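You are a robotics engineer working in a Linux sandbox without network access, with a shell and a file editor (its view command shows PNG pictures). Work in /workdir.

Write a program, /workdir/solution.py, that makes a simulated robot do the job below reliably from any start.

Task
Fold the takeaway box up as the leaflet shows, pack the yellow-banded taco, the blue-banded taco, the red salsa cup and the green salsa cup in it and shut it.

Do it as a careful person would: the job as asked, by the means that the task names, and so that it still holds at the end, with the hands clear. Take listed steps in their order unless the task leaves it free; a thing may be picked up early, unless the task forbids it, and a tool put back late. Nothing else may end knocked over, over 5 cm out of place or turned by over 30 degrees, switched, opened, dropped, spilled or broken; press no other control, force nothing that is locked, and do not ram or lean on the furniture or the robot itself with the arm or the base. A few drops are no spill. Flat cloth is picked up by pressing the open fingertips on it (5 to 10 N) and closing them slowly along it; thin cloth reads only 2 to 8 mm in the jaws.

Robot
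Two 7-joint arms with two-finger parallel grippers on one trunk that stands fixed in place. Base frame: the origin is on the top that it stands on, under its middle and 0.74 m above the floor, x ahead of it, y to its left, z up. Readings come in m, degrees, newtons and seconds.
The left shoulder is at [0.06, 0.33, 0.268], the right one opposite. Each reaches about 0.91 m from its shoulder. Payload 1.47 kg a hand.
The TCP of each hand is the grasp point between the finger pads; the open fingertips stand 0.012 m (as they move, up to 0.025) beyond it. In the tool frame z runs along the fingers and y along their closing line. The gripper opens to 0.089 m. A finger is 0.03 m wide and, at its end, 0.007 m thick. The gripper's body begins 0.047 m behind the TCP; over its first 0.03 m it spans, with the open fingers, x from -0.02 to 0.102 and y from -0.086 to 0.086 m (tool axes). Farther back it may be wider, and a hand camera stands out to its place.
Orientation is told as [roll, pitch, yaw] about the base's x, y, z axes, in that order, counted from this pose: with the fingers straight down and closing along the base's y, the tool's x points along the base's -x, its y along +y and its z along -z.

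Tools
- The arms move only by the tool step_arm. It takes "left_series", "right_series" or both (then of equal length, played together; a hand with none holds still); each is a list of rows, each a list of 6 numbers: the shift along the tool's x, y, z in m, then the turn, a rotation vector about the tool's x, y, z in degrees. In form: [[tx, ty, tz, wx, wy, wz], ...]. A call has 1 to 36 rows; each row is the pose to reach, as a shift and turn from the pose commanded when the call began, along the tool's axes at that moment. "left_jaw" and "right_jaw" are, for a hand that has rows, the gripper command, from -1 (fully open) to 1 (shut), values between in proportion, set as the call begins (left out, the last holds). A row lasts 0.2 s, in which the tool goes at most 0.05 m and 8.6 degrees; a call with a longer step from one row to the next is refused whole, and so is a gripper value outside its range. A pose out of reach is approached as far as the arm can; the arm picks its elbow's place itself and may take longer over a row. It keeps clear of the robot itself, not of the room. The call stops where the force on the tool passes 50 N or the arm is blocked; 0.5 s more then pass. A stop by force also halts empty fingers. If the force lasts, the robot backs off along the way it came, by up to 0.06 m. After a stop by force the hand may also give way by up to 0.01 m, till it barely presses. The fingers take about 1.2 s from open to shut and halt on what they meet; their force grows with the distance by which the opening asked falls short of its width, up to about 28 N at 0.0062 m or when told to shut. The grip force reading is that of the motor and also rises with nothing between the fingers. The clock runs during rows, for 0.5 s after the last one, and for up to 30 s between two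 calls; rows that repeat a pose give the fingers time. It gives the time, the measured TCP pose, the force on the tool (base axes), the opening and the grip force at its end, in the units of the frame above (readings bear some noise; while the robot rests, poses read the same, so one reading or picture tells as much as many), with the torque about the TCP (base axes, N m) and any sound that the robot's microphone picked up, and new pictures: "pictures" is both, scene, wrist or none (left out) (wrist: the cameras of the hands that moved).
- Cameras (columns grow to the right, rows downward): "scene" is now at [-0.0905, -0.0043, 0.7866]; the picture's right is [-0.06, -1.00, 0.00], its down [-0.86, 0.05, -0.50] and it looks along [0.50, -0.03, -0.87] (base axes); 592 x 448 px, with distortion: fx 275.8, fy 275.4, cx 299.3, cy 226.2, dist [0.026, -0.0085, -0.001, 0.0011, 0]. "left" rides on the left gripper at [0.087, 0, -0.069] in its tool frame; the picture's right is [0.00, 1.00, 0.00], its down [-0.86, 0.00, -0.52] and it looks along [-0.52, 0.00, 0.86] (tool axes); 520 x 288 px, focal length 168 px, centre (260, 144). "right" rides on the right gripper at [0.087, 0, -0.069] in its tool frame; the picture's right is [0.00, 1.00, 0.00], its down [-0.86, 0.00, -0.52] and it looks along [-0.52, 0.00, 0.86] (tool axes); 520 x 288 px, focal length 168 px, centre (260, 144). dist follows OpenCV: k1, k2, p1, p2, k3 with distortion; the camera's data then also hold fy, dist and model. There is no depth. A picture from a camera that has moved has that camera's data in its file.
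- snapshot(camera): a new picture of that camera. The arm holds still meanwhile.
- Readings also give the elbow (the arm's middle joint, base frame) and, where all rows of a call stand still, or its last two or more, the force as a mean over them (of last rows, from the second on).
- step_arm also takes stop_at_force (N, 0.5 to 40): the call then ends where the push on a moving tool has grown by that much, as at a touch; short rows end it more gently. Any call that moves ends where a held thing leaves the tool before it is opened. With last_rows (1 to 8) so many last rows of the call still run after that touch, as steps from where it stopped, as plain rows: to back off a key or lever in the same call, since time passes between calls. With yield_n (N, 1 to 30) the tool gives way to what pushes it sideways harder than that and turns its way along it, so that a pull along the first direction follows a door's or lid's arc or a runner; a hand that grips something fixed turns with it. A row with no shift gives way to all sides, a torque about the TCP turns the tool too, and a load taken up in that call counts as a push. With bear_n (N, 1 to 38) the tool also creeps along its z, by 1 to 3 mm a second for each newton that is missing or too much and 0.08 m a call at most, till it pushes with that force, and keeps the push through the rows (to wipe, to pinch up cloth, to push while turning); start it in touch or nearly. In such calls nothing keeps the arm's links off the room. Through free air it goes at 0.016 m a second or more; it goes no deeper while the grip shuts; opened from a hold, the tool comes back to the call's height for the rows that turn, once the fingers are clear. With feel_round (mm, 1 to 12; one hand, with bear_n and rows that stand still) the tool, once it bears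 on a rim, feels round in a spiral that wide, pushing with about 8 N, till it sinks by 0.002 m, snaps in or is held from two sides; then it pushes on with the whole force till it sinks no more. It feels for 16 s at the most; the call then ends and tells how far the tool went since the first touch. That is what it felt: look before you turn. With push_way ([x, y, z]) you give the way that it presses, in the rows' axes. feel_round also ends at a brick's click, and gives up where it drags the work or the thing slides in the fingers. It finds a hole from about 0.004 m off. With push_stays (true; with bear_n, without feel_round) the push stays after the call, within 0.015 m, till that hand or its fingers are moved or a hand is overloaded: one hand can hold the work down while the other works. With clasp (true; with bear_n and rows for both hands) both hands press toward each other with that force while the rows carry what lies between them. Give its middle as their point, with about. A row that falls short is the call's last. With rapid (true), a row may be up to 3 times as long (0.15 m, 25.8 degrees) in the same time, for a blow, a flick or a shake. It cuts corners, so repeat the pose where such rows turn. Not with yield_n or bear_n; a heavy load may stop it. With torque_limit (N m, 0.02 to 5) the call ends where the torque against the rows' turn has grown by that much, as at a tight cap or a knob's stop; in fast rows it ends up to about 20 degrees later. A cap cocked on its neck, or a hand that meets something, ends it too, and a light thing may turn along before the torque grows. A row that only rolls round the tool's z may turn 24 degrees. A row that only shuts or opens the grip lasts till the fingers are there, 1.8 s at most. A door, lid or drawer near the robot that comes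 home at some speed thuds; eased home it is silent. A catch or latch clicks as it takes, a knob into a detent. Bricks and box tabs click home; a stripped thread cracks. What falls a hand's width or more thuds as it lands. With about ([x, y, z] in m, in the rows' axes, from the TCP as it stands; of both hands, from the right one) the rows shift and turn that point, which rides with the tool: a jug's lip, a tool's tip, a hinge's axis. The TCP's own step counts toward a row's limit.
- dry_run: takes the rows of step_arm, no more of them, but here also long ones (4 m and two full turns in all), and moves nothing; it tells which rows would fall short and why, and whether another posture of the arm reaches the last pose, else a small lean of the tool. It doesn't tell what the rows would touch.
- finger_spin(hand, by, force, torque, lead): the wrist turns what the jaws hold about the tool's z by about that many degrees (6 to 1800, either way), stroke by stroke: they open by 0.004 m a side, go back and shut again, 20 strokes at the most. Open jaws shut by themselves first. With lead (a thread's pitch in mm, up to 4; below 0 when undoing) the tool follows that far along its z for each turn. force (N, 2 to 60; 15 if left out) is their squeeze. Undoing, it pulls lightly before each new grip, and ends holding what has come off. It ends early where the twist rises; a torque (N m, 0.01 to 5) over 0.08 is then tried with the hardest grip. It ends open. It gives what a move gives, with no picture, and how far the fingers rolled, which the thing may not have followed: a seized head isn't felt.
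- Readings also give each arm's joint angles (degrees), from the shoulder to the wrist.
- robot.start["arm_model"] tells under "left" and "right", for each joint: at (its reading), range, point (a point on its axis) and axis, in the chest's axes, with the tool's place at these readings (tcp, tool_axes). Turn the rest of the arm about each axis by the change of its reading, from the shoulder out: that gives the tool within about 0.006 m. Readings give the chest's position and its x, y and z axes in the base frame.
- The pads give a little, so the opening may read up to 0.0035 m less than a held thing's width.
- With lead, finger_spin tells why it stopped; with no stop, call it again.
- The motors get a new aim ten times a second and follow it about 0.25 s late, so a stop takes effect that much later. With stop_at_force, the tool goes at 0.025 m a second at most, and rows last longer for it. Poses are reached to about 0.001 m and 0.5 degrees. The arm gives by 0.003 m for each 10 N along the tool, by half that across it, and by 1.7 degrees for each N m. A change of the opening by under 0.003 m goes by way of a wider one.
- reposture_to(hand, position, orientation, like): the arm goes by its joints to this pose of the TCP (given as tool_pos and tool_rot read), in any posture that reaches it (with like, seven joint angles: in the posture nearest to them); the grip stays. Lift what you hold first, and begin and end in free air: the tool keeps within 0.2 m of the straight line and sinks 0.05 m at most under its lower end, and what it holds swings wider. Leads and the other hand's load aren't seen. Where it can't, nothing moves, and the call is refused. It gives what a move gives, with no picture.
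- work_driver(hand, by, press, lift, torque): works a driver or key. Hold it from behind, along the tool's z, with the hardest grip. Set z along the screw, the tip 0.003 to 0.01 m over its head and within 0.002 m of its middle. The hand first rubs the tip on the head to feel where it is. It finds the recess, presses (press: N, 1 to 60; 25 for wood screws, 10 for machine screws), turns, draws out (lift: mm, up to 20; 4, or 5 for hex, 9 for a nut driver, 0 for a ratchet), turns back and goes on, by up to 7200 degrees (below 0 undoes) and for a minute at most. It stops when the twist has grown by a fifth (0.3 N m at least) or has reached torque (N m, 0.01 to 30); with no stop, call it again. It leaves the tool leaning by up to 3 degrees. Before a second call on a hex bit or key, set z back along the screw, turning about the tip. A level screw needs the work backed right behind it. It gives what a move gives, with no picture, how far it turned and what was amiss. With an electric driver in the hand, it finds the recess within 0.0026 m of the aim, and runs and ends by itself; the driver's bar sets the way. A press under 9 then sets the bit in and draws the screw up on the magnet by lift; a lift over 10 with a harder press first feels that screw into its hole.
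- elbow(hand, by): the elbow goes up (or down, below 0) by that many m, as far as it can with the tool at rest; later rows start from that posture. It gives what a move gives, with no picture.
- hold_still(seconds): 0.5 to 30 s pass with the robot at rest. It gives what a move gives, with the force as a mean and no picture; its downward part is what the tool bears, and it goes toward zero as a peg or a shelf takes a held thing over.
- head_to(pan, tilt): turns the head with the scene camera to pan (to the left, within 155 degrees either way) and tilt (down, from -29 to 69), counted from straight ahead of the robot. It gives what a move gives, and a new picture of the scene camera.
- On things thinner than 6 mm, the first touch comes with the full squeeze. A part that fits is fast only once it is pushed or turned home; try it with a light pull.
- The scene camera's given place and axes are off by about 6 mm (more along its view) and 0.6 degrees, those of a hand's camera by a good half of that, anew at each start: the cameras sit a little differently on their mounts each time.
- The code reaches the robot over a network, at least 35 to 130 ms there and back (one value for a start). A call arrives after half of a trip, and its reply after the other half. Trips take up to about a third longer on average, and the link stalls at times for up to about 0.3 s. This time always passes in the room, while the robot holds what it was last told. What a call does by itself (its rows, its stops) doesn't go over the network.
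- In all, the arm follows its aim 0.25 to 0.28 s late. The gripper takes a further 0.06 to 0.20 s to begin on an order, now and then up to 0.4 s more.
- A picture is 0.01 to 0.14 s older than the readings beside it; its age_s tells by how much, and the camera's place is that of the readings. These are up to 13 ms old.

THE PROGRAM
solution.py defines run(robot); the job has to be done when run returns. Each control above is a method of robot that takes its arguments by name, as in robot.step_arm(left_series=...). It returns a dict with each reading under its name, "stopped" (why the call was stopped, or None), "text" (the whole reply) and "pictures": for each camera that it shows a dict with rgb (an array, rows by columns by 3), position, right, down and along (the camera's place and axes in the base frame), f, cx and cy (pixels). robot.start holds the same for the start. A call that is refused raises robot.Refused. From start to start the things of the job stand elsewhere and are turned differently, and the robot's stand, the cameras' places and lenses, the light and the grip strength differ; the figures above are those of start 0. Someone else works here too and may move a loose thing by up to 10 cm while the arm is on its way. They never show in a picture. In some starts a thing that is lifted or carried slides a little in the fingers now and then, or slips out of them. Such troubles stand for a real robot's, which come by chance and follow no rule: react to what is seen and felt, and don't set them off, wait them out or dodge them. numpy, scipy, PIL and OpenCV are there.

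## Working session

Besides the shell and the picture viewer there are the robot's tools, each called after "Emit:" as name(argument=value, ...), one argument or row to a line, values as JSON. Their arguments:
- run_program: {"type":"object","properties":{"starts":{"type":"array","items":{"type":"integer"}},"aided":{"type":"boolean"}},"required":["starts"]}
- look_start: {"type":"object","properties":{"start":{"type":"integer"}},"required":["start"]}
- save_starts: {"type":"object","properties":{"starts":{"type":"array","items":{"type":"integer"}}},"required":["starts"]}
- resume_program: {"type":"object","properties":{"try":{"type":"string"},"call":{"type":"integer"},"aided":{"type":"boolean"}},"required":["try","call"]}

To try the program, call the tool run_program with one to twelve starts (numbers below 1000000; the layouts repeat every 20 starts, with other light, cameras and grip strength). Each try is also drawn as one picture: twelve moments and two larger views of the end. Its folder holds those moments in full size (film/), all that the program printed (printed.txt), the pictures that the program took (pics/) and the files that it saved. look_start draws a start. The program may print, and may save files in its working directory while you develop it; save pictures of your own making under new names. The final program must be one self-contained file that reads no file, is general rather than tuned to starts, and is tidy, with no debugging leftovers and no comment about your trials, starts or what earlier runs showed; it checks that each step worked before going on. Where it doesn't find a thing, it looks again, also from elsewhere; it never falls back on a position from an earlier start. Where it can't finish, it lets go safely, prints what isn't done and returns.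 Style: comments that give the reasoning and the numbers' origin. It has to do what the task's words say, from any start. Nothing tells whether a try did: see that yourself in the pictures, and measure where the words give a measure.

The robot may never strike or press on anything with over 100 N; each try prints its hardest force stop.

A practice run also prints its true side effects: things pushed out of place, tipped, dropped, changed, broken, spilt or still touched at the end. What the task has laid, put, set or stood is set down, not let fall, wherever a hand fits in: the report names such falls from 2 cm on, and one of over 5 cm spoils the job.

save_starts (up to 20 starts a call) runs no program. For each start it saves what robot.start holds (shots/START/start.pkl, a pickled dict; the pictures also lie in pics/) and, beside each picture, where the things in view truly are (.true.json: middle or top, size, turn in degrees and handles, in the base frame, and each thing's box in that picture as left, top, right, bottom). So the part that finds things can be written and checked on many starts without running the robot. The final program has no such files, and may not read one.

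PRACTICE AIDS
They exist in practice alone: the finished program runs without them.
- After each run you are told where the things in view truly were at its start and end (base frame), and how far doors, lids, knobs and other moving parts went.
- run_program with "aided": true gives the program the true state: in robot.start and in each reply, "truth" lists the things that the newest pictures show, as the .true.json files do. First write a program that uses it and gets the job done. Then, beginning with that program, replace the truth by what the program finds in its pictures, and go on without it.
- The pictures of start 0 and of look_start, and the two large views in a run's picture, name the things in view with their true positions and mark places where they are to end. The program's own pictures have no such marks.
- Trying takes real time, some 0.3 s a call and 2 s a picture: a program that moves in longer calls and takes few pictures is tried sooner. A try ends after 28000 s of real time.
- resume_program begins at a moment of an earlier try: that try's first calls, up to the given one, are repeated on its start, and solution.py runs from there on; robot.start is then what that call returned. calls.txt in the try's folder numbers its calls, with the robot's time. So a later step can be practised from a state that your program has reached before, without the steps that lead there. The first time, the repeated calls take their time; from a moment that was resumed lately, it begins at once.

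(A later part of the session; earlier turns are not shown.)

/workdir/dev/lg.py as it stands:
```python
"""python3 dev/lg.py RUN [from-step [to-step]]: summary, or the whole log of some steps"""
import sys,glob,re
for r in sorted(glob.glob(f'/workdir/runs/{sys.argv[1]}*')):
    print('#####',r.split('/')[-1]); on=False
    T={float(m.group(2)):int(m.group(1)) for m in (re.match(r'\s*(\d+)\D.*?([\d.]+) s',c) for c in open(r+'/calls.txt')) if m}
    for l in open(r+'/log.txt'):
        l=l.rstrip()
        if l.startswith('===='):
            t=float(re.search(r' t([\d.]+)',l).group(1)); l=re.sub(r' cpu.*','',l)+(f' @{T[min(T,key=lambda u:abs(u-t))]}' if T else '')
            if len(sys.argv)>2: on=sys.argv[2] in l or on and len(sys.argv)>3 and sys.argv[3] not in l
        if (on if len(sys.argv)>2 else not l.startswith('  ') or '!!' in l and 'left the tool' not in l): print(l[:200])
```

```bash
cd /workdir; python3 dev/lg.py 082_start6 'raise the front' | head -22 | cut -c1-140; python3 dev/lg.py 073_start6 'raise the front' | head -22| cut -c1-140; grep joints runs/082_start6/log.txt | head -3; python3 dev/lg.py 082_start14 | grep -v '^FOOD yelIN\|====' | cut -c1-130| head -12; grep FOOD runs/082_start14/log.txt | head -3
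```

```text
##### 082_start6
==== raise the front wall t45.4 @19
  fold_front:22T t50 L[175,30,60] e[0,0,0] F[0,0,0] w0.1 g22
  fold_front:23T t61 R[-22,30,54] e[-1,0,0] F[0,0,0] w88.7 g0
  fold_front:23T t61 R[-22,30,54] e[-1,0,0] F[0,0,0] w88.7 g0
  hold_down:8F t64 R[-21,27,12] e[0,-3,0] F[0,0,1] w88.7 g0
   !! step_arm ['stopped in row 6 (right hand): the force on the tool passed its limit at 54 N (the readings are from after the stop); the c
  hold_down:9 t66 R[-21,29,6] e[0,0,0] F[-9,-8,41] w89.5 g2
PRINT While trying to raise the front wall: the right hand was stopped: stopped in row 6 (right hand): the force on the tool passed its limi
  back_out:10 t68 R[-39,28,76] e[-2,-2,2] F[0,1,0] w88.8 g0
  stand_by:3T t70 L[216,43,169] e[0,-1,0] F[0,1,1] w0.1 g22
  stand_by:6J t74 L[220,46,180] e[0,0,0] F[0,0,0] w88.7 g0
  stand_by:3T t82 R[70,-215,182] e[0,-1,3] F[0,0,0] w88.8 g0
  stand_by:3T t82 R[70,-215,182] e[0,-1,3] F[0,0,0] w88.8 g0
REVIEW t83.1 at[0.182,-0.068,30] err[-0.0,-1.9,-0.0] fit0.96 LBE=-20
  joints [18,-10,10,135,26,64,60] [7,-18,1,141,19,71,44]
  fold_front:22T t88 L[175,30,59] e[0,0,-1] F[-1,0,0] w0.3 g22
  fold_front:23T t98 R[-22,28,53] e[-1,-2,-1] F[0,0,0] w88.8 g0
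  fold_front:23T t98 R[-22,28,53] e[-1,-2,-1] F[0,0,0] w88.8 g0
  hold_down:8F t102 R[-22,31,12] e[-2,1,1] F[-1,0,1] w88.8 g0
   !! step_arm ['stopped in row 6 (right hand): the force on the tool passed its limit at 59 N (the readings are from after the stop); the c
  hold_down:9 t104 R[-21,31,6] e[0,0,0] F[-15,-10,54] w89.4 g1
##### 073_start6
==== raise the front wall t43.9 @17
  fold_front:22T t49 L[175,30,61] e[0,0,1] F[0,-1,1] w0.3 g22
  fold_front:23T t60 R[-21,30,54] e[0,0,0] F[0,0,0] w88.7 g0
  fold_front:23T t60 R[-21,30,54] e[0,0,0] F[0,0,0] w88.7 g0
  hold_down:8F t63 R[-21,26,12] e[0,-4,1] F[0,0,0] w88.7 g0
  hold_down:9 t65 R[-22,28,6] e[1,0,5] F[-8,-7,35] w89.3 g2
  fold_front:26 t66 L[144,30,4] e[1,0,-2] F[0,1,-1] w0.3 g21 R[-22,28,6] e[1,0,5] F[-9,-7,37] w89.3 g1
  fold_front:27 t68 L[143,30,1] e[0,0,-1] F[0,0,-1] w0.3 g22 R[-22,28,6] e[1,0,5] F[-8,-8,36] w89.3 g2
  fold_front:29 t69 L[143,30,1] e[0,0,-1] F[0,0,0] w0.3 g21 R[-22,28,6] e[1,0,5] F[-8,-7,36] w89.3 g1
  fold_front:32 t70 L[138,30,1] e[6,0,-1] F[11,0,0] w0.3 g22 R[-22,28,6] e[1,0,5] F[-8,-7,37] w89.3 g1
  fold_front:32 t72 L[138,31,2] e[9,1,0] F[18,1,0] w0.3 g22 R[-22,28,6] e[1,0,5] F[-9,-7,37] w89.3 g1
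  fold_front:37 t73 L[132,31,26] e[8,1,1] F[16,2,1] w0.3 g22 R[-22,28,6] e[1,0,5] F[-9,-6,37] w89.3 g1
  fold_front:38 t75 L[145,31,7] e[0,1,1] F[0,0,0] w0.3 g21 R[-22,28,6] e[1,0,5] F[-9,-6,37] w89.3 g1
  fold_front:40 t77 L[137,30,3] e[6,0,2] F[9,0,1] w0.3 g22 R[-22,28,6] e[1,0,5] F[-8,-7,37] w89.3 g2
  fold_front:42 t81 L[81,30,46] e[2,0,1] F[4,-1,0] w0.3 g22 R[-22,28,6] e[1,0,5] F[-9,-5,37] w89.3 g2
  fold_front:45 t84 L[39,29,21] e[4,-1,7] F[9,10,21] w0.3 g22 R[-22,28,6] e[1,0,5] F[-8,-5,36] w89.3 g1
  fold_front:47 t98 L[136,31,90] e[1,1,0] F[-1,1,-1] w0.3 g22 R[-21,29,6] e[1,0,5] F[-7,-5,35] w89.3 g1
  lift_off:3 t99 R[-21,29,10] e[0,0,0] F[0,0,0] w89.0 g0
  lift_off:4 t100 R[-23,28,56] e[-2,0,0] F[0,0,1] w89.0 g0
  stand_by:3T t103 L[217,44,168] e[0,0,-1] F[0,-1,0] w0.3 g22
  stand_by:6J t105 L[221,45,179] e[0,0,-1] F[0,0,0] w88.7 g0
  joints [18,-10,10,135,26,64,60] [7,-18,1,141,19,71,44]
  joints [18,-10,10,134,25,64,60] [5,-18,3,141,19,72,44]
  joints [17,-10,11,134,26,65,60] [3,-18,5,141,20,72,44]
##### 082_start14
SURVEY t46.0 at[0.243,0.103,-13] err[0.4,0.0,-0.5] fit0.00
FOOD yel[-3,-2]y0 blu[-3,-2]y3 red[1,-2] gre[1,-1] edge 0.406
REVIEW t124.2 at[0.243,0.102,-13] err[0.5,0.0,-0.4] fit0.95 front=92 LFE=-28 RFE=-29
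   !! step_arm ['heard: thud, thud, thud']
REVIEW t151.6 at[0.378,0.010,-0] err[0.0,0.1,-0.2] fit0.97 front=92 LFE=-28 RFE=-28
REVIEW t215.8 at[0.379,0.010,-0] err[0.6,-0.3,-0.2] fit0.97 front=91 back=33 LFE=-28 RFE=-28
REVIEW t261.2 at[0.379,0.010,-0] err[0.8,-0.5,-0.0] fit0.95 front=91 back=33 LFE=-29 RR=51 RFE=-28
REVIEW t307.8 at[0.380,0.010,1] err[0.1,0.1,-0.3] fit0.95 front=91 back=33 LR=53 LFE=-29 RR=51 RFE=-28
REVIEW t366.5 at[0.380,0.007,0] err[0.0,-0.5,-0.2] fit0.92 front=91 back=88 LR=53 LFE=-29 LBE=-13 RR=51 RFE=-28 RBE=-13
REVIEW t433.8 at[0.380,0.007,0] err[0.4,-0.9,0.2] fit0.94 front=79 back=82 LR=53 LFE=91 LBE=89/85 RR=51 RFE=-28 RBE=-13
REVIEW t496.7 at[0.381,0.007,0] err[0.7,-0.7,0.2] fit0.94 front=79 back=84 LR=53 LFE=91 LBE=89/85 RR=51 RFE=91 RBE=89/84
FOOD yel[-3,-2]y0 blu[-3,-2]y3 red[1,-2] gre[1,-1] edge 0.406
FOOD yel[-2,0]y0 blu[-1,1]y1 red[1,-3] gre[-652,25]t77
FOOD yelIN[-1,-40,17]y-1t0 blu[-1,1]y1 red[1,-3] gre[-652,25]t77
```

```bash
cd /workdir; python3 dev/lg.py 082_start5 'blue-banded' 'make room' | cut -c1-130 | head -32; python3 dev/lg.py 082_start5 'green salsa' | cut -c1-130 | head -22;  python3 dev/lg.py 082_start16 'blue-banded' 'make room' | cut -c1-130 | head -26
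```

```text
##### 082_start5
==== pack the blue-banded taco t778.5 @356
  stand_by:3T t782 L[58,230,180] e[-1,0,0] F[0,0,0] w88.9 g0
  go_over:22 t789 R[-132,-252,107] e[0,-1,0] F[0,0,0] w62.9 g0
GRASP blu [0.208,-0.249,-63.0] [117.0,28.0,-8.0,0.0]
SIGHT blu [0.0,2.0,0.0]
  close_in:25 t791 R[-131,-248,52] e[0,-1,0] F[0,0,0] w62.9 g0
SIGHT blu [-0.0,1.0,-1.0]
  close_in:22 t792 R[-132,-247,52] e[0,-1,0] F[0,0,0] w62.9 g0
  close_in:23F t794 R[-133,-247,16] e[0,-1,0] F[0,-1,0] w62.9 g0
  pick_up:10J t797 R[-133,-249,13] e[0,-1,0] F[0,0,1] w39.1 g6
  pick_up:13 t798 R[-132,-249,32] e[0,-1,-1] F[0,0,-1] w37.9 g5
   !! step_arm ['stopped in row 14 (right hand): the held thing left the tool; the commanded pose is now the measured one']
  put_in:10T t803 R[-60,-215,46] e[0,0,0] F[-1,0,1] w36.4 g0
  pack:23 t804 R[-59,-217,105] e[1,-2,-1] F[0,0,1] w36.4 g0
PRINT While trying to pack the blue-banded taco: the right hand was stopped: stopped in row 14 (right hand): the held thing left t
  stand_by:3T t806 L[59,150,181] e[-1,0,1] F[0,0,0] w88.9 g0
  stand_by:3T t810 R[57,-147,169] e[0,-1,0] F[0,0,0] w36.4 g0
  stand_by:6J t814 R[61,-150,180] e[0,0,0] F[0,0,0] w89.0 g0
REVIEW t813.6 at[0.341,0.002,-0] err[0.1,-0.0,-0.3] fit0.98 front=90 back=84 LO=90 LR=89 LI=91 LFE=90 LBE=90 RO=90 RR=89/85 RI=91/
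  joints [17,-6,-1,130,20,68,52] [69,-9,-50,130,14,66,58]
FOOD yelIN[-2,-40,17]y0t0 blu[-3,3]y-9 red[1,-1] gre[2,-3]
  stand_by:3T t817 L[58,230,179] e[-1,0,-1] F[0,0,0] w88.9 g0
  go_over:22 t822 R[-105,-266,101] e[2,0,-1] F[0,0,0] w62.9 g0
GRASP blu [0.233,-0.262,49.0] [49.0,20.0,0.0,0.0]
SIGHT blu [-1.0,2.0,1.0]
  close_in:25 t824 R[-104,-266,47] e[0,1,0] F[0,0,0] w62.9 g0
SIGHT blu [-0.0,0.0,0.0]
  close_in:22 t825 R[-104,-268,47] e[0,1,0] F[0,0,1] w62.9 g0
  close_in:23F t828 R[-104,-268,12] e[0,1,0] F[1,0,-1] w62.9 g0
  pick_up:10J t830 R[-105,-269,9] e[0,1,0] F[0,0,0] w38.0 g6
  pick_up:13 t831 R[-105,-269,29] e[0,1,0] F[0,0,0] w38.0 g5
##### 082_start5
==== pack the green salsa cup t913.6 @440
  stand_by:3T t916 R[63,-229,179] e[-2,0,-1] F[0,0,0] w89.0 g0
  go_over:22 t920 L[-36,469,110] e[0,0,0] F[0,0,0] w68.7 g0
GRASP gre [0.316,0.473,0.0] [0.0,12.0,0.0,0.0]
SIGHT gre [0.0,-1.0,-0.0]
  close_in:25 t922 L[-38,471,56] e[-1,0,1] F[0,0,-1] w68.7 g0
SIGHT gre [1.0,-1.0,-0.0]
  close_in:22 t923 L[-36,471,55] e[-1,-1,1] F[-1,1,-1] w68.7 g0
  close_in:23F t925 L[-34,470,20] e[1,-2,0] F[0,1,0] w68.7 g0
  pick_up:10J t927 L[-35,470,15] e[1,-2,0] F[0,0,0] w45.1 g16
  pick_up:13 t929 L[-35,471,34] e[1,0,-1] F[0,0,0] w45.1 g16
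   !! step_arm ['stopped in row 13 (left hand): the held thing left the tool; the commanded pose is now the measured one']
  put_in:10T t934 L[-20,157,38] e[0,0,0] F[1,0,5] w39.9 g0
  pack:23 t935 L[-20,157,98] e[0,0,0] F[0,1,0] w39.9 g0
PRINT While trying to pack the green salsa cup: the left hand was stopped: stopped in row 13 (left hand): the held thing left the 
  stand_by:3T t938 L[55,149,169] e[1,1,0] F[0,0,0] w39.9 g0
  stand_by:6J t942 L[57,151,180] e[0,0,0] F[0,0,0] w88.7 g0
  stand_by:3T t943 R[61,-147,180] e[-2,1,0] F[0,0,0] w89.0 g0
REVIEW t944.2 at[0.340,0.003,-1] err[0.1,0.0,-0.3] fit0.97 front=89 back=84 LO=90 LR=89 LI=91 LFE=90 LBE=90 RO=90 RR=89/85 RI=91/9
  joints [21,-6,-5,130,20,68,52] [76,-11,-57,130,12,66,60]
FOOD yelIN[-1,-58,17]y0t0 bluIN[-3,-19,17]y0t0 redIN[-26,42,18]y-22t0 gre?
##### 082_start16
==== pack the blue-banded taco t738.9 @346
  stand_by:3T t742 L[60,229,180] e[0,-1,0] F[0,1,0] w88.9 g0
  go_over:22 t744 R[-109,-321,108] e[0,0,1] F[-1,-1,0] w63.0 g0
GRASP blu [0.236,-0.32,94.0] [274.0,28.0,8.0,0.0]
SIGHT blu [-0.0,3.0,1.0]
  close_in:25 t746 R[-110,-320,52] e[0,0,1] F[0,0,0] w63.0 g0
SIGHT blu [-0.0,3.0,1.0]
  close_in:22 t747 R[-110,-319,51] e[0,0,1] F[0,0,1] w62.4 g0
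  close_in:23F t749 R[-109,-319,17] e[0,0,1] F[0,1,1] w62.9 g0
  pick_up:10J t752 R[-110,-318,14] e[0,0,1] F[0,0,0] w39.0 g7
  pick_up:13 t753 R[-111,-319,33] e[-1,-1,0] F[0,0,-1] w38.3 g5
   !! step_arm ['stopped in row 16 (right hand): the held thing left the tool; the commanded pose is now the measured one']
  put_in:10T t759 R[-20,-160,33] e[0,0,0] F[0,0,0] w36.2 g0
  pack:23 t760 R[-18,-159,93] e[2,0,1] F[-1,0,0] w36.2 g0
PRINT While trying to pack the blue-banded taco: the right hand was stopped: stopped in row 16 (right hand): the held thing left t
  stand_by:3T t762 L[58,151,180] e[-2,1,0] F[0,0,0] w88.9 g0
  stand_by:3T t765 R[57,-147,169] e[0,0,0] F[0,0,0] w36.2 g0
  stand_by:6J t768 R[60,-150,180] e[0,0,0] F[0,0,0] w89.0 g0
REVIEW t768.5 at[0.345,0.001,-0] err[1.5,-0.2,-0.1] fit0.95 front=90 back=84 LO=90 LR=89 LI=91 LFE=90 LBE=90 RO=90 RR=89/85 RI=91 
  joints [11,-5,6,129,21,68,51] [44,-5,-27,129,18,68,54]
FOOD yelIN[-1,-40,17]y0t0 blu[0,1]y0 red[1,-1] gre[1,-2]
  stand_by:3T t772 L[59,229,180] e[0,-1,0] F[0,0,0] w88.9 g0
  go_over:22 t774 R[-38,-192,99] e[0,0,-1] F[0,0,0] w62.8 g0
GRASP blu [0.308,-0.191,-16.0] [-16.0,12.0,0.0,0.0]
SIGHT blu [0.0,-1.0,0.0]
```

```bash
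cd /workdir; ls; wc -l src/*.py; cat src/00_head.py src/10_card.py
```

```text
data
dev
pics
runs
shots
solution.py
src
start0
   52 src/00_head.py
  118 src/10_card.py
  379 src/20_vision.py
  202 src/30_hands.py
  126 src/40_route.py
  188 src/50_job.py
  396 src/60_fold.py
  216 src/70_food.py
  163 src/80_lid.py
   84 src/90_main.py
 1924 total
"""Fold a takeaway box from its flat blank, pack two tacos and two salsa cups, and shut it.

Order of the work, as on the leaflet: front and back wall up, their ears in, each side wall up
and rolled over the ears till its tabs click, food in, the lid's wings in, lid down with its
flap tucked behind the front wall.

Card springs back by 45 to 70 degrees, so every crease is bent well past its place and held for
some seconds. A flat panel cannot be got at from above, so the blank is worked at the table's
edge, where a finger can come from below. After each step the hands draw back and a jointed
model of the card is fitted to the pictures; it gives the box's place and every fold's angle.

Lengths are in m and angles in degrees unless said otherwise. The box frame has its origin in
the middle of the box's floor, X toward the front wall, Y to the left and Z up.
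"""
import contextlib
import itertools
import math
import re
from functools import partial

import cv2
import numpy as np
from scipy.spatial import cKDTree
from scipy.spatial.transform import Rotation

HANDS = ('left', 'right')
SIDE = {'left': 1, 'right': -1}
OTHER = {'left': 'right', 'right': 'left'}


class GiveUp(Exception):
    """The job cannot be carried on."""


def unit(vector):
    return np.asarray(vector, float) / np.linalg.norm(vector)


def heading(angle):
    """Cosine and sine of an angle."""
    return np.array([math.cos(math.radians(angle)), math.sin(math.radians(angle))])


def turned(rotation_vector):
    """Matrix (or matrices) of a rotation vector in degrees."""
    return Rotation.from_rotvec(rotation_vector, degrees=True).as_matrix()


def wrapped(angle, period=360):
    return (angle + period / 2) % period - period / 2


# ---------------------------------------------------------------------------- the card

HALF_THICK = 0.0015  # the card is 3 mm thick; creases lie in its middle plane


def blank_panels():
    """name: (parent, point on the crease, direction away from the parent, outline), in mm.

    The outlines are those of the flat blank in the box frame, measured in top views of it.
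    """
    def both(half):
        return half + [(x, -y) for x, y in half[::-1]]

    panels = {
        'floor': (None, None, None, both([(64, 98.3), (-64, 98.3)])),
        'front': ('floor', (64, 0), (1, 0),
                  both([(64, 95), (121.2, 95), (121.2, 11), (113, 6)])),
        'back': ('floor', (-64, 0), (-1, 0), both([(-64, 95), (-122.5, 95)])),
        'lid': ('back', (-122.5, 0), (-1, 0), both([(-122.5, 86.5), (-245.5, 86.5)])),
        'tuck': ('lid', (-245.5, 0), (-1, 0),
                 both([(-245.5, 82.4), (-278, 82.4), (-291, 77), (-296.3, 64)])),
    }
    one_side = {
        'outer': ('floor', [(64, 98.3), (64, 156.3), (-64, 156.3), (-64, 98.3)]),
        'rim': ('outer', [(61.5, 156.3), (61.5, 163.2), (-61.5, 163.2), (-61.5, 156.3)]),
        'inner': ('rim', [(61.5, 163.2), (58, 218.5), (46, 218.5), (44, 221.2), (22, 221.2),
                          (20, 218.5), (-20, 218.5), (-22, 221.2), (-44, 221.2), (-46, 218.5),
                          (-58, 218.5), (-61.5, 163.2)]),
        'front ear': ('front', [(67, 95), (69, 154), (103, 154), (117.6, 129), (120.5, 95)]),
        'back ear': ('back', [(-67, 95), (-69, 154), (-103, 154), (-117.6, 129), (-120.5, 95)]),
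        'wing': ('lid', [(-123, 86.5), (-125, 96), (-136.5, 111.5), (-158, 128.3),
                         (-178, 136.8), (-220.7, 136.8), (-240, 86.5)]),
    }
    for hand, s in SIDE.items():
        for name, (parent, outline) in one_side.items():
            parent = f'{hand} {parent}' if parent in one_side else parent
            panels[f'{hand} {name}'] = (parent, (0, outline[0][1] * s), (0, s),
                                        [(x, y * s) for x, y in outline])
    return panels


PANELS = blank_panels()
FOLDS = list(PANELS)[1:]
OUTLINES = {name: np.c_[panel[3], np.zeros(len(panel[3]))] / 1000
            for name, panel in PANELS.items()}


def rim_points(outline, step):
    """Points along an outline, and the outline's direction at each."""
    points, ways = [], []
    for a, b in zip(outline, np.roll(outline, -1, 0)):
        count = max(1, round(np.linalg.norm(b - a) / step))
        points += [a + (b - a) * (i + 0.5) / count for i in range(count)]
        ways += [unit(b - a)] * count
    return np.array(points), np.array(ways)


def face_points(outline, step):
    """Points that cover a panel, its rim included."""
    flat = outline[:, :2].astype(np.float32)
    low, high = flat.min(0), flat.max(0)
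    inside = [(x, y, 0) for x in np.arange(low[0], high[0], step)
              for y in np.arange(low[1], high[1], step)
              if cv2.pointPolygonTest(flat, (float(x), float(y)), False) > 0]
    return np.vstack([outline, rim_points(outline, step)[0]] + inside)


RIMS = {name: rim_points(outline, 0.004) for name, outline in OUTLINES.items()}
FACES = {name: face_points(outline, 0.008) for name, outline in OUTLINES.items()}


class Card(dict):
    """The box's place ('x', 'y', 'turn') and the angle of each fold (0 is flat, 90 is up)."""

    def __init__(self, values=()):
        super().__init__(dict.fromkeys(['x', 'y', 'turn'] + FOLDS, 0.0))
        self.update(values)

    def but(self, changes):
        return Card({**self, **changes})

    @property
    def origin(self):
        return np.array([self['x'], self['y'], 0.0])

    @property
    def axes(self):
        return turned([0, 0, self['turn']])

    def to_box(self, point):
        return self.axes.T @ (point - self.origin)

    def to_base(self, point):
        return self.origin + self.axes @ point

    def frames(self):
        """For each panel the rotation and shift that take its flat outline to the base frame."""
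        bends = turned([np.array([PANELS[n][2][1], -PANELS[n][2][0], 0]) * self[n] for n in FOLDS])
        frames = {'floor': (self.axes, self.origin + [0, 0, HALF_THICK])}
        for name, bend in zip(FOLDS, bends):
            rotation, shift = frames[PANELS[name][0]]
            crease = np.r_[PANELS[name][1], 0] / 1000
            frames[name] = (rotation @ bend, shift + rotation @ (crease - bend @ crease))
        return frames

    def faces(self, between=None):
        """Both faces of every panel (or of those whose plane parts two points), as polygons."""
        return [(OUTLINES[name] + [0, 0, z]) @ rotation.T + shift
                for name, (rotation, shift) in self.frames().items()
                if between is None or np.prod((between - shift) @ rotation[:, 2]) < 0
                for z in (-HALF_THICK, HALF_THICK)]

    def cloud(self):
        """Points all over the card, in the base frame."""
        return np.vstack([FACES[n] @ rotation.T + shift
                          for n, (rotation, shift) in self.frames().items()])
```

```bash
cd /workdir; cat src/20_vision.py
```

```text
# ---------------------------------------------------------------------------- seeing the card

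CARD_TINT = np.array([0.23, 0.34])  # ln(R/G) and ln(G/B) of lit card under neutral light


def ramp(values, middle, width):
    """A soft threshold, from -1 to 1."""
    return np.clip((values - middle) / width, -1, 1)


class Camera:
    """What is learnt about a camera: its error on the mount, and its colour cast."""

    def __init__(self, shift, tilt):
        self.error = np.zeros(6)  # shift and rotation vector in the camera's own axes
        self.doubt = np.repeat([shift, tilt], 3)
        self.cast = np.zeros(2)


class View:
    """One picture, with maps that tell card, cloth and hidden parts from one another."""

    def __init__(self, camera, picture):
        self.camera, self.picture = camera, picture
        self.rgb = picture['rgb'].astype(np.float32)
        self.axes = np.array([picture[k] for k in ('right', 'down', 'along')], float)
        self.focal = np.array([picture['f'], picture.get('fy', picture['f'])])
        self.centre = np.array([picture['cx'], picture['cy']])
        self.size = np.array(self.rgb.shape[1::-1])
        self.sort_pixels()

    def sort_pixels(self):
        """Colour ratios do not change with shade, so the pixels are sorted by them.

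        ln(R/G) is 0.15 or more on card and under 0 on the green and white cloth. ln(G/B) is
        0.3 or more on card, 0.2 on the floor and under 0.12 on the white robot. The fingers
        are nearly black. Where robot or fingers are, the card may be hidden.
        """
        logs = np.log(cv2.GaussianBlur(self.rgb, (0, 0), 0.6) + 3)
        self.red = logs[..., 0] - logs[..., 1] - np.float32(self.camera.cast[0])
        self.warm = logs[..., 1] - logs[..., 2] - np.float32(self.camera.cast[1])
        self.light = np.exp(logs.max(2))
        self.light /= np.median(self.light)
        hidden = (self.light < 0.36) | ((self.warm < 0.11) & (np.abs(self.red) < 0.11))
        hidden = cv2.morphologyEx(hidden.astype(np.uint8), cv2.MORPH_OPEN, np.ones((4, 4)))
        self.shown = 1 - cv2.dilate(hidden, np.ones((5, 5))).astype(np.float32)
        self.card = np.minimum(ramp(self.red, 0.08, 0.05), ramp(self.warm, 0.265, 0.04))
        self.card *= self.shown

    @property
    def place(self):
        return self.picture['position'] + self.camera.error[:3] @ self.axes

    def project(self, points):
        """Pixels of base frame points. What lies behind the camera lands far outside."""
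        seen = (points - self.place) @ (self.axes.T @ turned(self.camera.error[3:]))
        flat = np.clip(seen[..., :2] / np.maximum(seen[..., 2:], 0.01), -30, 30)
        if self.picture.get('dist') is not None:
            k1, k2, p1, p2, k3 = self.picture['dist']
            x, y = flat[..., 0], flat[..., 1]
            r = np.minimum(x * x + y * y, 2.5)  # the lens model holds only inside the picture
            grow = 1 + k1 * r + k2 * r ** 2 + k3 * r ** 3
            flat = np.stack([x * grow + 2 * p1 * x * y + p2 * (r + 2 * x * x),
                             y * grow + p1 * (r + 2 * y * y) + 2 * p2 * x * y], -1)
        return flat * self.focal + self.centre

    def ray(self, pixel):
        """The direction of a pixel; two corrections take up the lens and the mount."""
        aim = np.array(pixel, float)
        for _ in range(3):
            ray = unit(np.r_[(aim - self.centre) / self.focal, 1] @ self.axes)
            aim += pixel - self.project(self.place + ray)
        return ray

    def paint(self, faces):
        """The mask of the pixels that these polygons of the base frame cover."""
        mask = np.zeros(self.size[::-1], np.uint8)
        if not faces:
            return mask
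        corners = np.round(self.project(np.vstack(faces)) * 16).astype(np.int32)
        for polygon in np.split(corners, np.cumsum([len(face) for face in faces[:-1]])):
            cv2.fillPoly(mask, [polygon], 1, shift=4)
        return mask


def sample(image, pixels):
    """An image's values at an array (rows by columns by 2) of pixels; 0 outside it."""
    return cv2.remap(image, pixels.astype(np.float32), None, cv2.INTER_LINEAR)


def cover(views, card):
    """Pixels of card that the model covers, less the pixels of anything else that it covers."""
    faces = card.faces()
    masks = [view.paint(faces) for view in views]
    return sum(cv2.mean(v.card, mask)[0] * cv2.countNonZero(mask) for v, mask in zip(views, masks))


def outline_marks(view, card):
    """Points of the model's silhouette: panel, point on the blank, pixel, outward normal."""
    names, flats, places, ahead = [], [], [], []
    for name, (rotation, shift) in card.frames().items():
        points, ways = RIMS[name]
        both = np.stack([points - [0, 0, HALF_THICK], points + [0, 0, HALF_THICK]])
        names += [name] * len(points)
        flats.append(both)
        places.append(both @ rotation.T + shift)
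        ahead.append((both[0] + 0.001 * ways) @ rotation.T + shift)
    flats, pixels = np.concatenate(flats, 1), view.project(np.concatenate(places, 1))
    along = view.project(np.vstack(ahead)) - pixels[0]
    pace = np.linalg.norm(along, axis=1) + 1e-9
    normals = along[:, ::-1] * [1, -1] / pace[:, None]
    mask = view.paint(card.faces()).astype(np.float32)
    every, marks = np.arange(len(names)), []
    for outward in (normals, -normals):
        # Of the card's two faces the one that reaches farther out makes the silhouette.
        face = (pixels * outward).sum(-1).argmax(0)
        pixel = pixels[face, every]
        across = sample(mask, pixel[:, None] + outward[:, None] * np.array([-3, 1.8, 4])[:, None])
        keep = (across[:, 0] > 0.5) & (across[:, 1:].max(1) < 0.5) & (pace > 0.15)
        keep &= ((pixel > 5) & (pixel < view.size - 6)).all(1)
        marks.append((np.array(names)[keep], flats[face, every][keep], pixel[keep], outward[keep]))
    return [np.concatenate(part) for part in zip(*marks)]


def find_edges(view, pixels, normals, reach):
    """How far along each normal the card ends (NaN where it does not), and which are in sight."""
    steps = np.arange(-reach - 4, reach + 4.1, 0.5)
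    lines = pixels[:, None] + normals[:, None] * steps[:, None]
    card, colour = sample(view.card, lines), sample(view.rgb, lines)
    # Three pixels of card followed by three of something else make a step of 1.
    step = cv2.filter2D(card, -1, np.array([[1.0] * 6 + [0] * 3 + [-1.0] * 6]) / 12)
    best = 8 + (step - 0.25 * np.abs(steps) / reach)[:, 8:-8].argmax(1)
    rows = np.arange(len(pixels))
    # Colour ratios are blurred; the sharpest change of colour near by gives the exact place.
    slope = np.linalg.norm(np.gradient(colour, axis=1), axis=2)
    weights = (slope * np.exp(-((steps - steps[best][:, None]) / 2) ** 2)) ** 4 + 1e-9
    offsets = (weights * steps).sum(1) / weights.sum(1)
    in_sight = sample(view.shown, lines)[:, np.abs(steps) <= 3].min(1) > 0.5
    return np.where(step[rows, best] > 0.6, offsets, np.nan), in_sight


def fit_outline(views, card, doubt, cameras=(), reaches=(10, 7, 5, 3, 3, 2)):
    """Gauss-Newton fit of the model's silhouette to the card's edges in all views.

    doubt gives the values that are free, each with how far it may be off. The errors of the
    given cameras are fitted along with them. Returns the card, and the share of its outline
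    in sight that has an edge within 1.5 pixels.
    """
    card, keys = Card(card), list(doubt)
    spread = np.concatenate([[doubt[k] for k in keys]] + [c.doubt for c in cameras])
    prior = np.concatenate([[card[k] for k in keys]] + [np.zeros(6) for c in cameras])
    values = np.concatenate([[card[k] for k in keys]] + [c.error for c in cameras])

    def apply(values):
        card.update(zip(keys, values))
        for camera, error in zip(cameras, values[len(keys):].reshape(-1, 6)):
            camera.error = error

    def misses(values, matches):
        apply(values)
        frames, out = card.frames(), []
        rotations, shifts = (np.array(part) for part in zip(*frames.values()))
        for view, panel, flats, targets, normals in matches:
            points = np.einsum('nij,nj->ni', rotations[panel], flats) + shifts[panel]
            out.append(((view.project(points) - targets) * normals).sum(1))
        return np.concatenate(out)

    agreed = 0.0
    for reach in reaches:
        matches, in_sight = [], 0
        for view in views:
            names, flats, pixels, normals = outline_marks(view, card)
            if len(names):
                offsets, shown = find_edges(view, pixels, normals, reach)
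                found = np.isfinite(offsets)
                panel = np.array([list(PANELS).index(name) for name in names])
                targets = pixels + normals * offsets[:, None]
                matches.append((view, *(a[found] for a in (panel, flats, targets, normals))))
                in_sight += (shown | found).sum()
        if in_sight < 50:
            return card, 0.0
        miss = misses(values, matches)
        slopes = np.array([misses(values + nudge, matches) - miss
                           for nudge in np.diag(spread * 0.01)]).T / 0.01
        change = np.zeros(len(values))
        for _ in range(4):
            # Neighbouring marks share their errors, so each counts as good to 2 pixels only.
            weights = 0.25 / (1 + ((miss + slopes @ change) / (0.35 * reach)) ** 2)
            change = -np.linalg.solve((slopes.T * weights) @ slopes + np.eye(len(values)),
                                      slopes.T @ (weights * miss) + (values - prior) / spread)
        values = values + change * spread
        agreed = (np.abs(misses(values, matches)) < 1.5).sum() / in_sight
    return card, agreed


def scan(views, card, key, values):
    """The card with one fold set to the value that covers best; a far one must do better."""
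    scores = [cover(views, card.but({key: v})) - 1.5 * abs(v - card[key]) for v in values]
    return card.but({key: values[int(np.argmax(scores))]})


def grid(middle, spans, steps):
    """All combinations of values round a middle, as rows."""
    lines = [m + np.arange(-round(r / s), round(r / s) + 1) * s
             for m, r, s in zip(middle, spans, steps)]
    return np.stack(np.meshgrid(*lines), -1).reshape(-1, len(lines))


def placed(points, places):
    """The points (rows) put at each of the places (rows of x, y, turn)."""
    rotations = turned(np.outer(places[:, 2], [0, 0, 1]))
    return points @ rotations.transpose(0, 2, 1) + (places * [1, 1, 0])[:, None]


def search(views, card, shift, turn):
    """The card moved, by up to shift and turn, to where most of it lies on card pixels."""
    points = card.but({'x': 0, 'y': 0, 'turn': 0}).cloud()[::17]
    best = [card['x'], card['y'], card['turn']]
    for spans, steps in (((shift, shift, turn), (0.015, 0.015, 7.5)),
                         ((0.012, 0.012, 6), (0.004, 0.004, 2))):
        places = grid(best, spans, steps)
        scores = [sum(sample(v.card, v.project(placed(points, part))).sum(1) for v in views)
                  for part in np.array_split(places, len(places) // 1000 + 1)]
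        best = places[np.concatenate(scores).argmax()]
    return card.but(dict(zip(('x', 'y', 'turn'), best)))


def track(views, card, worked, loose):
    """Fit the card. Worked folds may be anywhere, loose ones near their last angle."""
    for key in worked:
        card = scan(views, card, key, np.arange(-60, 125, 6))
    doubt = {key: 8 if key in worked else 2 for key in FOLDS if key in loose or key in worked}
    return fit_outline(views, card, {'x': 0.02, 'y': 0.02, 'turn': 6, **doubt})


def learn_cast(views, points):
    """Measure each camera's colour cast, and sort the pixels anew.

    At least a quarter of the points have to lie on the blank. It is the reddest large thing on
    the table, so its tint is found as the peak nearest to the reddest quarter.
    """
    for camera in {view.camera for view in views}:
        tints = np.vstack([sample(np.dstack([v.red, v.warm, v.light]), v.project(points[None]))[0]
                           for v in views if v.camera is camera])
        tints = tints[tints[:, 2] > 0.5, :2]
        if len(tints) > 200:
            peak = tints[tints[:, 0] >= np.percentile(tints[:, 0], 75)]
            for _ in range(6):
                peak = tints[np.linalg.norm(tints - np.median(peak, 0), axis=1) < 0.1]
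            camera.cast += np.median(peak, 0) - CARD_TINT
    for view in views:
        view.sort_pixels()


def table_edge(views, card):
    """The x at which the green cloth ends, or None.

    The cloth hangs down beyond the edge, so only cameras over the table are asked.
    """
    xs, ys = np.arange(0.25, 0.55, 0.001), np.arange(-0.4, 0.4, 0.005)
    table = np.stack([*np.meshgrid(xs, ys), np.zeros((len(ys), len(xs)))], -1)
    ends = []
    for view in views:
        pixels = view.project(table)
        clear = view.shown * (1 - cv2.dilate(view.paint(card.faces()), np.ones((5, 5))))
        cloth = sample(ramp(-view.red, -0.08, 0.05) * clear, pixels)
        step = cv2.filter2D(cloth, -1, np.array([[1.0] * 10 + [0] + [-1.0] * 10]) / 20)
        end = xs[step.argmax(1)]
        ends += list(end[(step.max(1) > 0.7) & (end > view.place[0])])
    return np.median(ends) if len(ends) > 20 else None


# ---------------------------------------------------------------------------- seeing the food

TACOS = ('yellow-banded taco', 'blue-banded taco')
CUPS = ('red salsa cup', 'green salsa cup')
TACO_SIZE = np.array([0.104, 0.039, 0.028])  # measured in top views; the band is 24 mm wide
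CUP_WIDTH, CUP_HEIGHT = 0.045, 0.030  # the lid: a 30 mm disc of colour in a white ring


def taco_model():
    """Points on a taco, a bar with round ends, their normals, and which are on the band."""
    x, angle = grid((0, 90), (0.049, 130), (0.0027, 10)).T
    slim = np.sqrt(1 - (np.maximum(np.abs(x) - 0.034, 0) / 0.018) ** 2)
    normals = np.c_[0 * x, np.cos(np.radians(angle)), np.sin(np.radians(angle))]
    points = normals * slim[:, None] * TACO_SIZE / 2 + np.c_[x, 0 * x, 0 * x + TACO_SIZE[2] / 2]
    return points, normals, np.abs(x) < 0.012


def cup_model():
    """Points on a cup's lid, their normals, and which are on the coloured disc."""
    flat = grid((0, 0), (0.022, 0.022), (0.002, 0.002))
    radius = np.linalg.norm(flat, axis=1)
    flat, radius = flat[radius < CUP_WIDTH / 2], radius[radius < CUP_WIDTH / 2]
    points = np.c_[flat, np.full(len(flat), CUP_HEIGHT)]
    return points, np.tile([0, 0, 1.0], (len(flat), 1)), radius < 0.015


FOOD_MODELS = {**dict.fromkeys(TACOS, taco_model()), **dict.fromkeys(CUPS, cup_model())}


def food_maps(view, name, deepen):
    """Where the food's own colour is, and where its foil or white ring may be (-1 to 1).

    The limits lie about half way between each colour's ratios and those of card and cloth.
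    Glare fades a lid's colour toward that of its white ring; deepen is a factor against that.
    """
    red, warm = view.red * deepen, 0.1 + (view.warm - 0.1) * deepen
    colour = {
        'yellow': np.minimum(ramp(warm, 0.8, 0.15), ramp(-np.abs(red - 0.28), -0.25, 0.1)),
        'blue': np.minimum(ramp(-warm, 0.08, 0.1), ramp(-red, 0.15, 0.1)),
        'red': np.minimum(ramp(red, 0.35, 0.1), ramp(red - warm, 0.25, 0.1)),
        'green': np.minimum(ramp(warm, 0.52, 0.08), ramp(-red, 0.12, 0.08)),
    }[re.match(r'\w+', name).group()]
    colour = np.minimum(colour, ramp(view.light, 0.25, 0.05))
    # Foil and ring are grey or white: less warm than card and less green than the cloth.
    grey = ramp(view.red + 0.5 * (0.2 - view.warm), 0.0 if name in TACOS else -0.1, 0.04)
    return colour, np.minimum.reduce([grey, ramp(-view.warm, -0.33, 0.08), -colour])


def match_food(view, name, maps, clear, place, height):
    """Refine a rough place (x, y, turn). Returns it, and how well colour and rest agree."""
    points, normals, coloured = FOOD_MODELS[name]
    turns = (90, 12, 3) if name in TACOS else (0, 0, 0)
    for shift, turn in zip((0.012, 0.003, 0.001), turns):
        places = grid(place, (shift, shift, turn), (shift / 2, shift / 2, min(turn / 3, 15) or 1))
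        at = placed(points + [0, 0, height], places)
        # Each point counts by the area that it shows to the camera.
        facing = (placed(normals, places * [0, 0, 1]) * (view.place - at)).sum(2).clip(0)
        pixels = view.project(at)
        # What a wall hides counts neither way, but a food that is mostly hidden cannot score.
        weights = facing * sample(clear, pixels)
        scores = np.array([(sample(image, pixels) * weights)[:, part].sum(1)
                           / (0.8 * weights + 0.2 * facing + 1e-9)[:, part].sum(1)
                           for image, part in zip(maps, (coloured, ~coloured))])
        best = scores.sum(0).argmax()
        place = places[best]
    return place, scores[:, best]


def inside(card, point):
    """Whether a point lies over the box's floor, between its walls."""
    return bool((np.abs(card.to_box(np.r_[point[:2], 0])[:2]) < [0.0625, 0.09]).all())


def find_food(views, name, card, edge, expected=None):
    """Where a food stands (x, y, turn), on the table or in the box, or None.

    Each patch of its colour that is over the table and of about its size (a band or a lid
    shows 2 to 12 square cm) is tried against its model. The good match seen from nearest wins.
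    A lid that glare has faded looks much like the cloth, so it counts only where it is expected.
    """
    best, best_rank = None, 0.0
    passes = (1, 2.2) if name in CUPS and expected is not None else (1,)
    for view, deepen in itertools.product(views, passes):
        maps = food_maps(view, name, deepen)
        _, _, stats, middles = cv2.connectedComponentsWithStats((maps[0] > 0).astype(np.uint8))
        for pixels, middle in zip(stats[1:, cv2.CC_STAT_AREA], middles[1:]):
            if pixels < 15:
                continue
            ray = view.ray(middle)
            point = view.place + ray * (0.027 - view.place[2]) / min(ray[2], -1e-3)
            depth = (point - view.place) @ view.axes[2]
            area = pixels * (depth / view.focal[0]) ** 2 * (ray @ view.axes[2])
            on_table = -0.15 < point[0] < edge + 0.04 and abs(point[1]) < 0.65
            # A ray flatter than 25 degrees may pass over the table to things beyond it.
            if ray[2] > -0.42 or not on_table or not 0.00012 < area < 0.0016:
                continue
            if deepen > 1 and np.linalg.norm((point - expected)[:2]) > 0.02:
                continue
            clear = 1 - view.paint(card.faces(between=(view.place, point))).astype(np.float32)
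            place, scores = match_food(view, name, maps, clear, [*point[:2], 0],
                                       2 * HALF_THICK * inside(card, point))
            rank = scores.mean() ** 3 * math.sqrt(pixels)
            if (scores > deepen * np.array([0.35, 0.15])).all() and rank > best_rank:
                best, best_rank = place, rank
    return best
```

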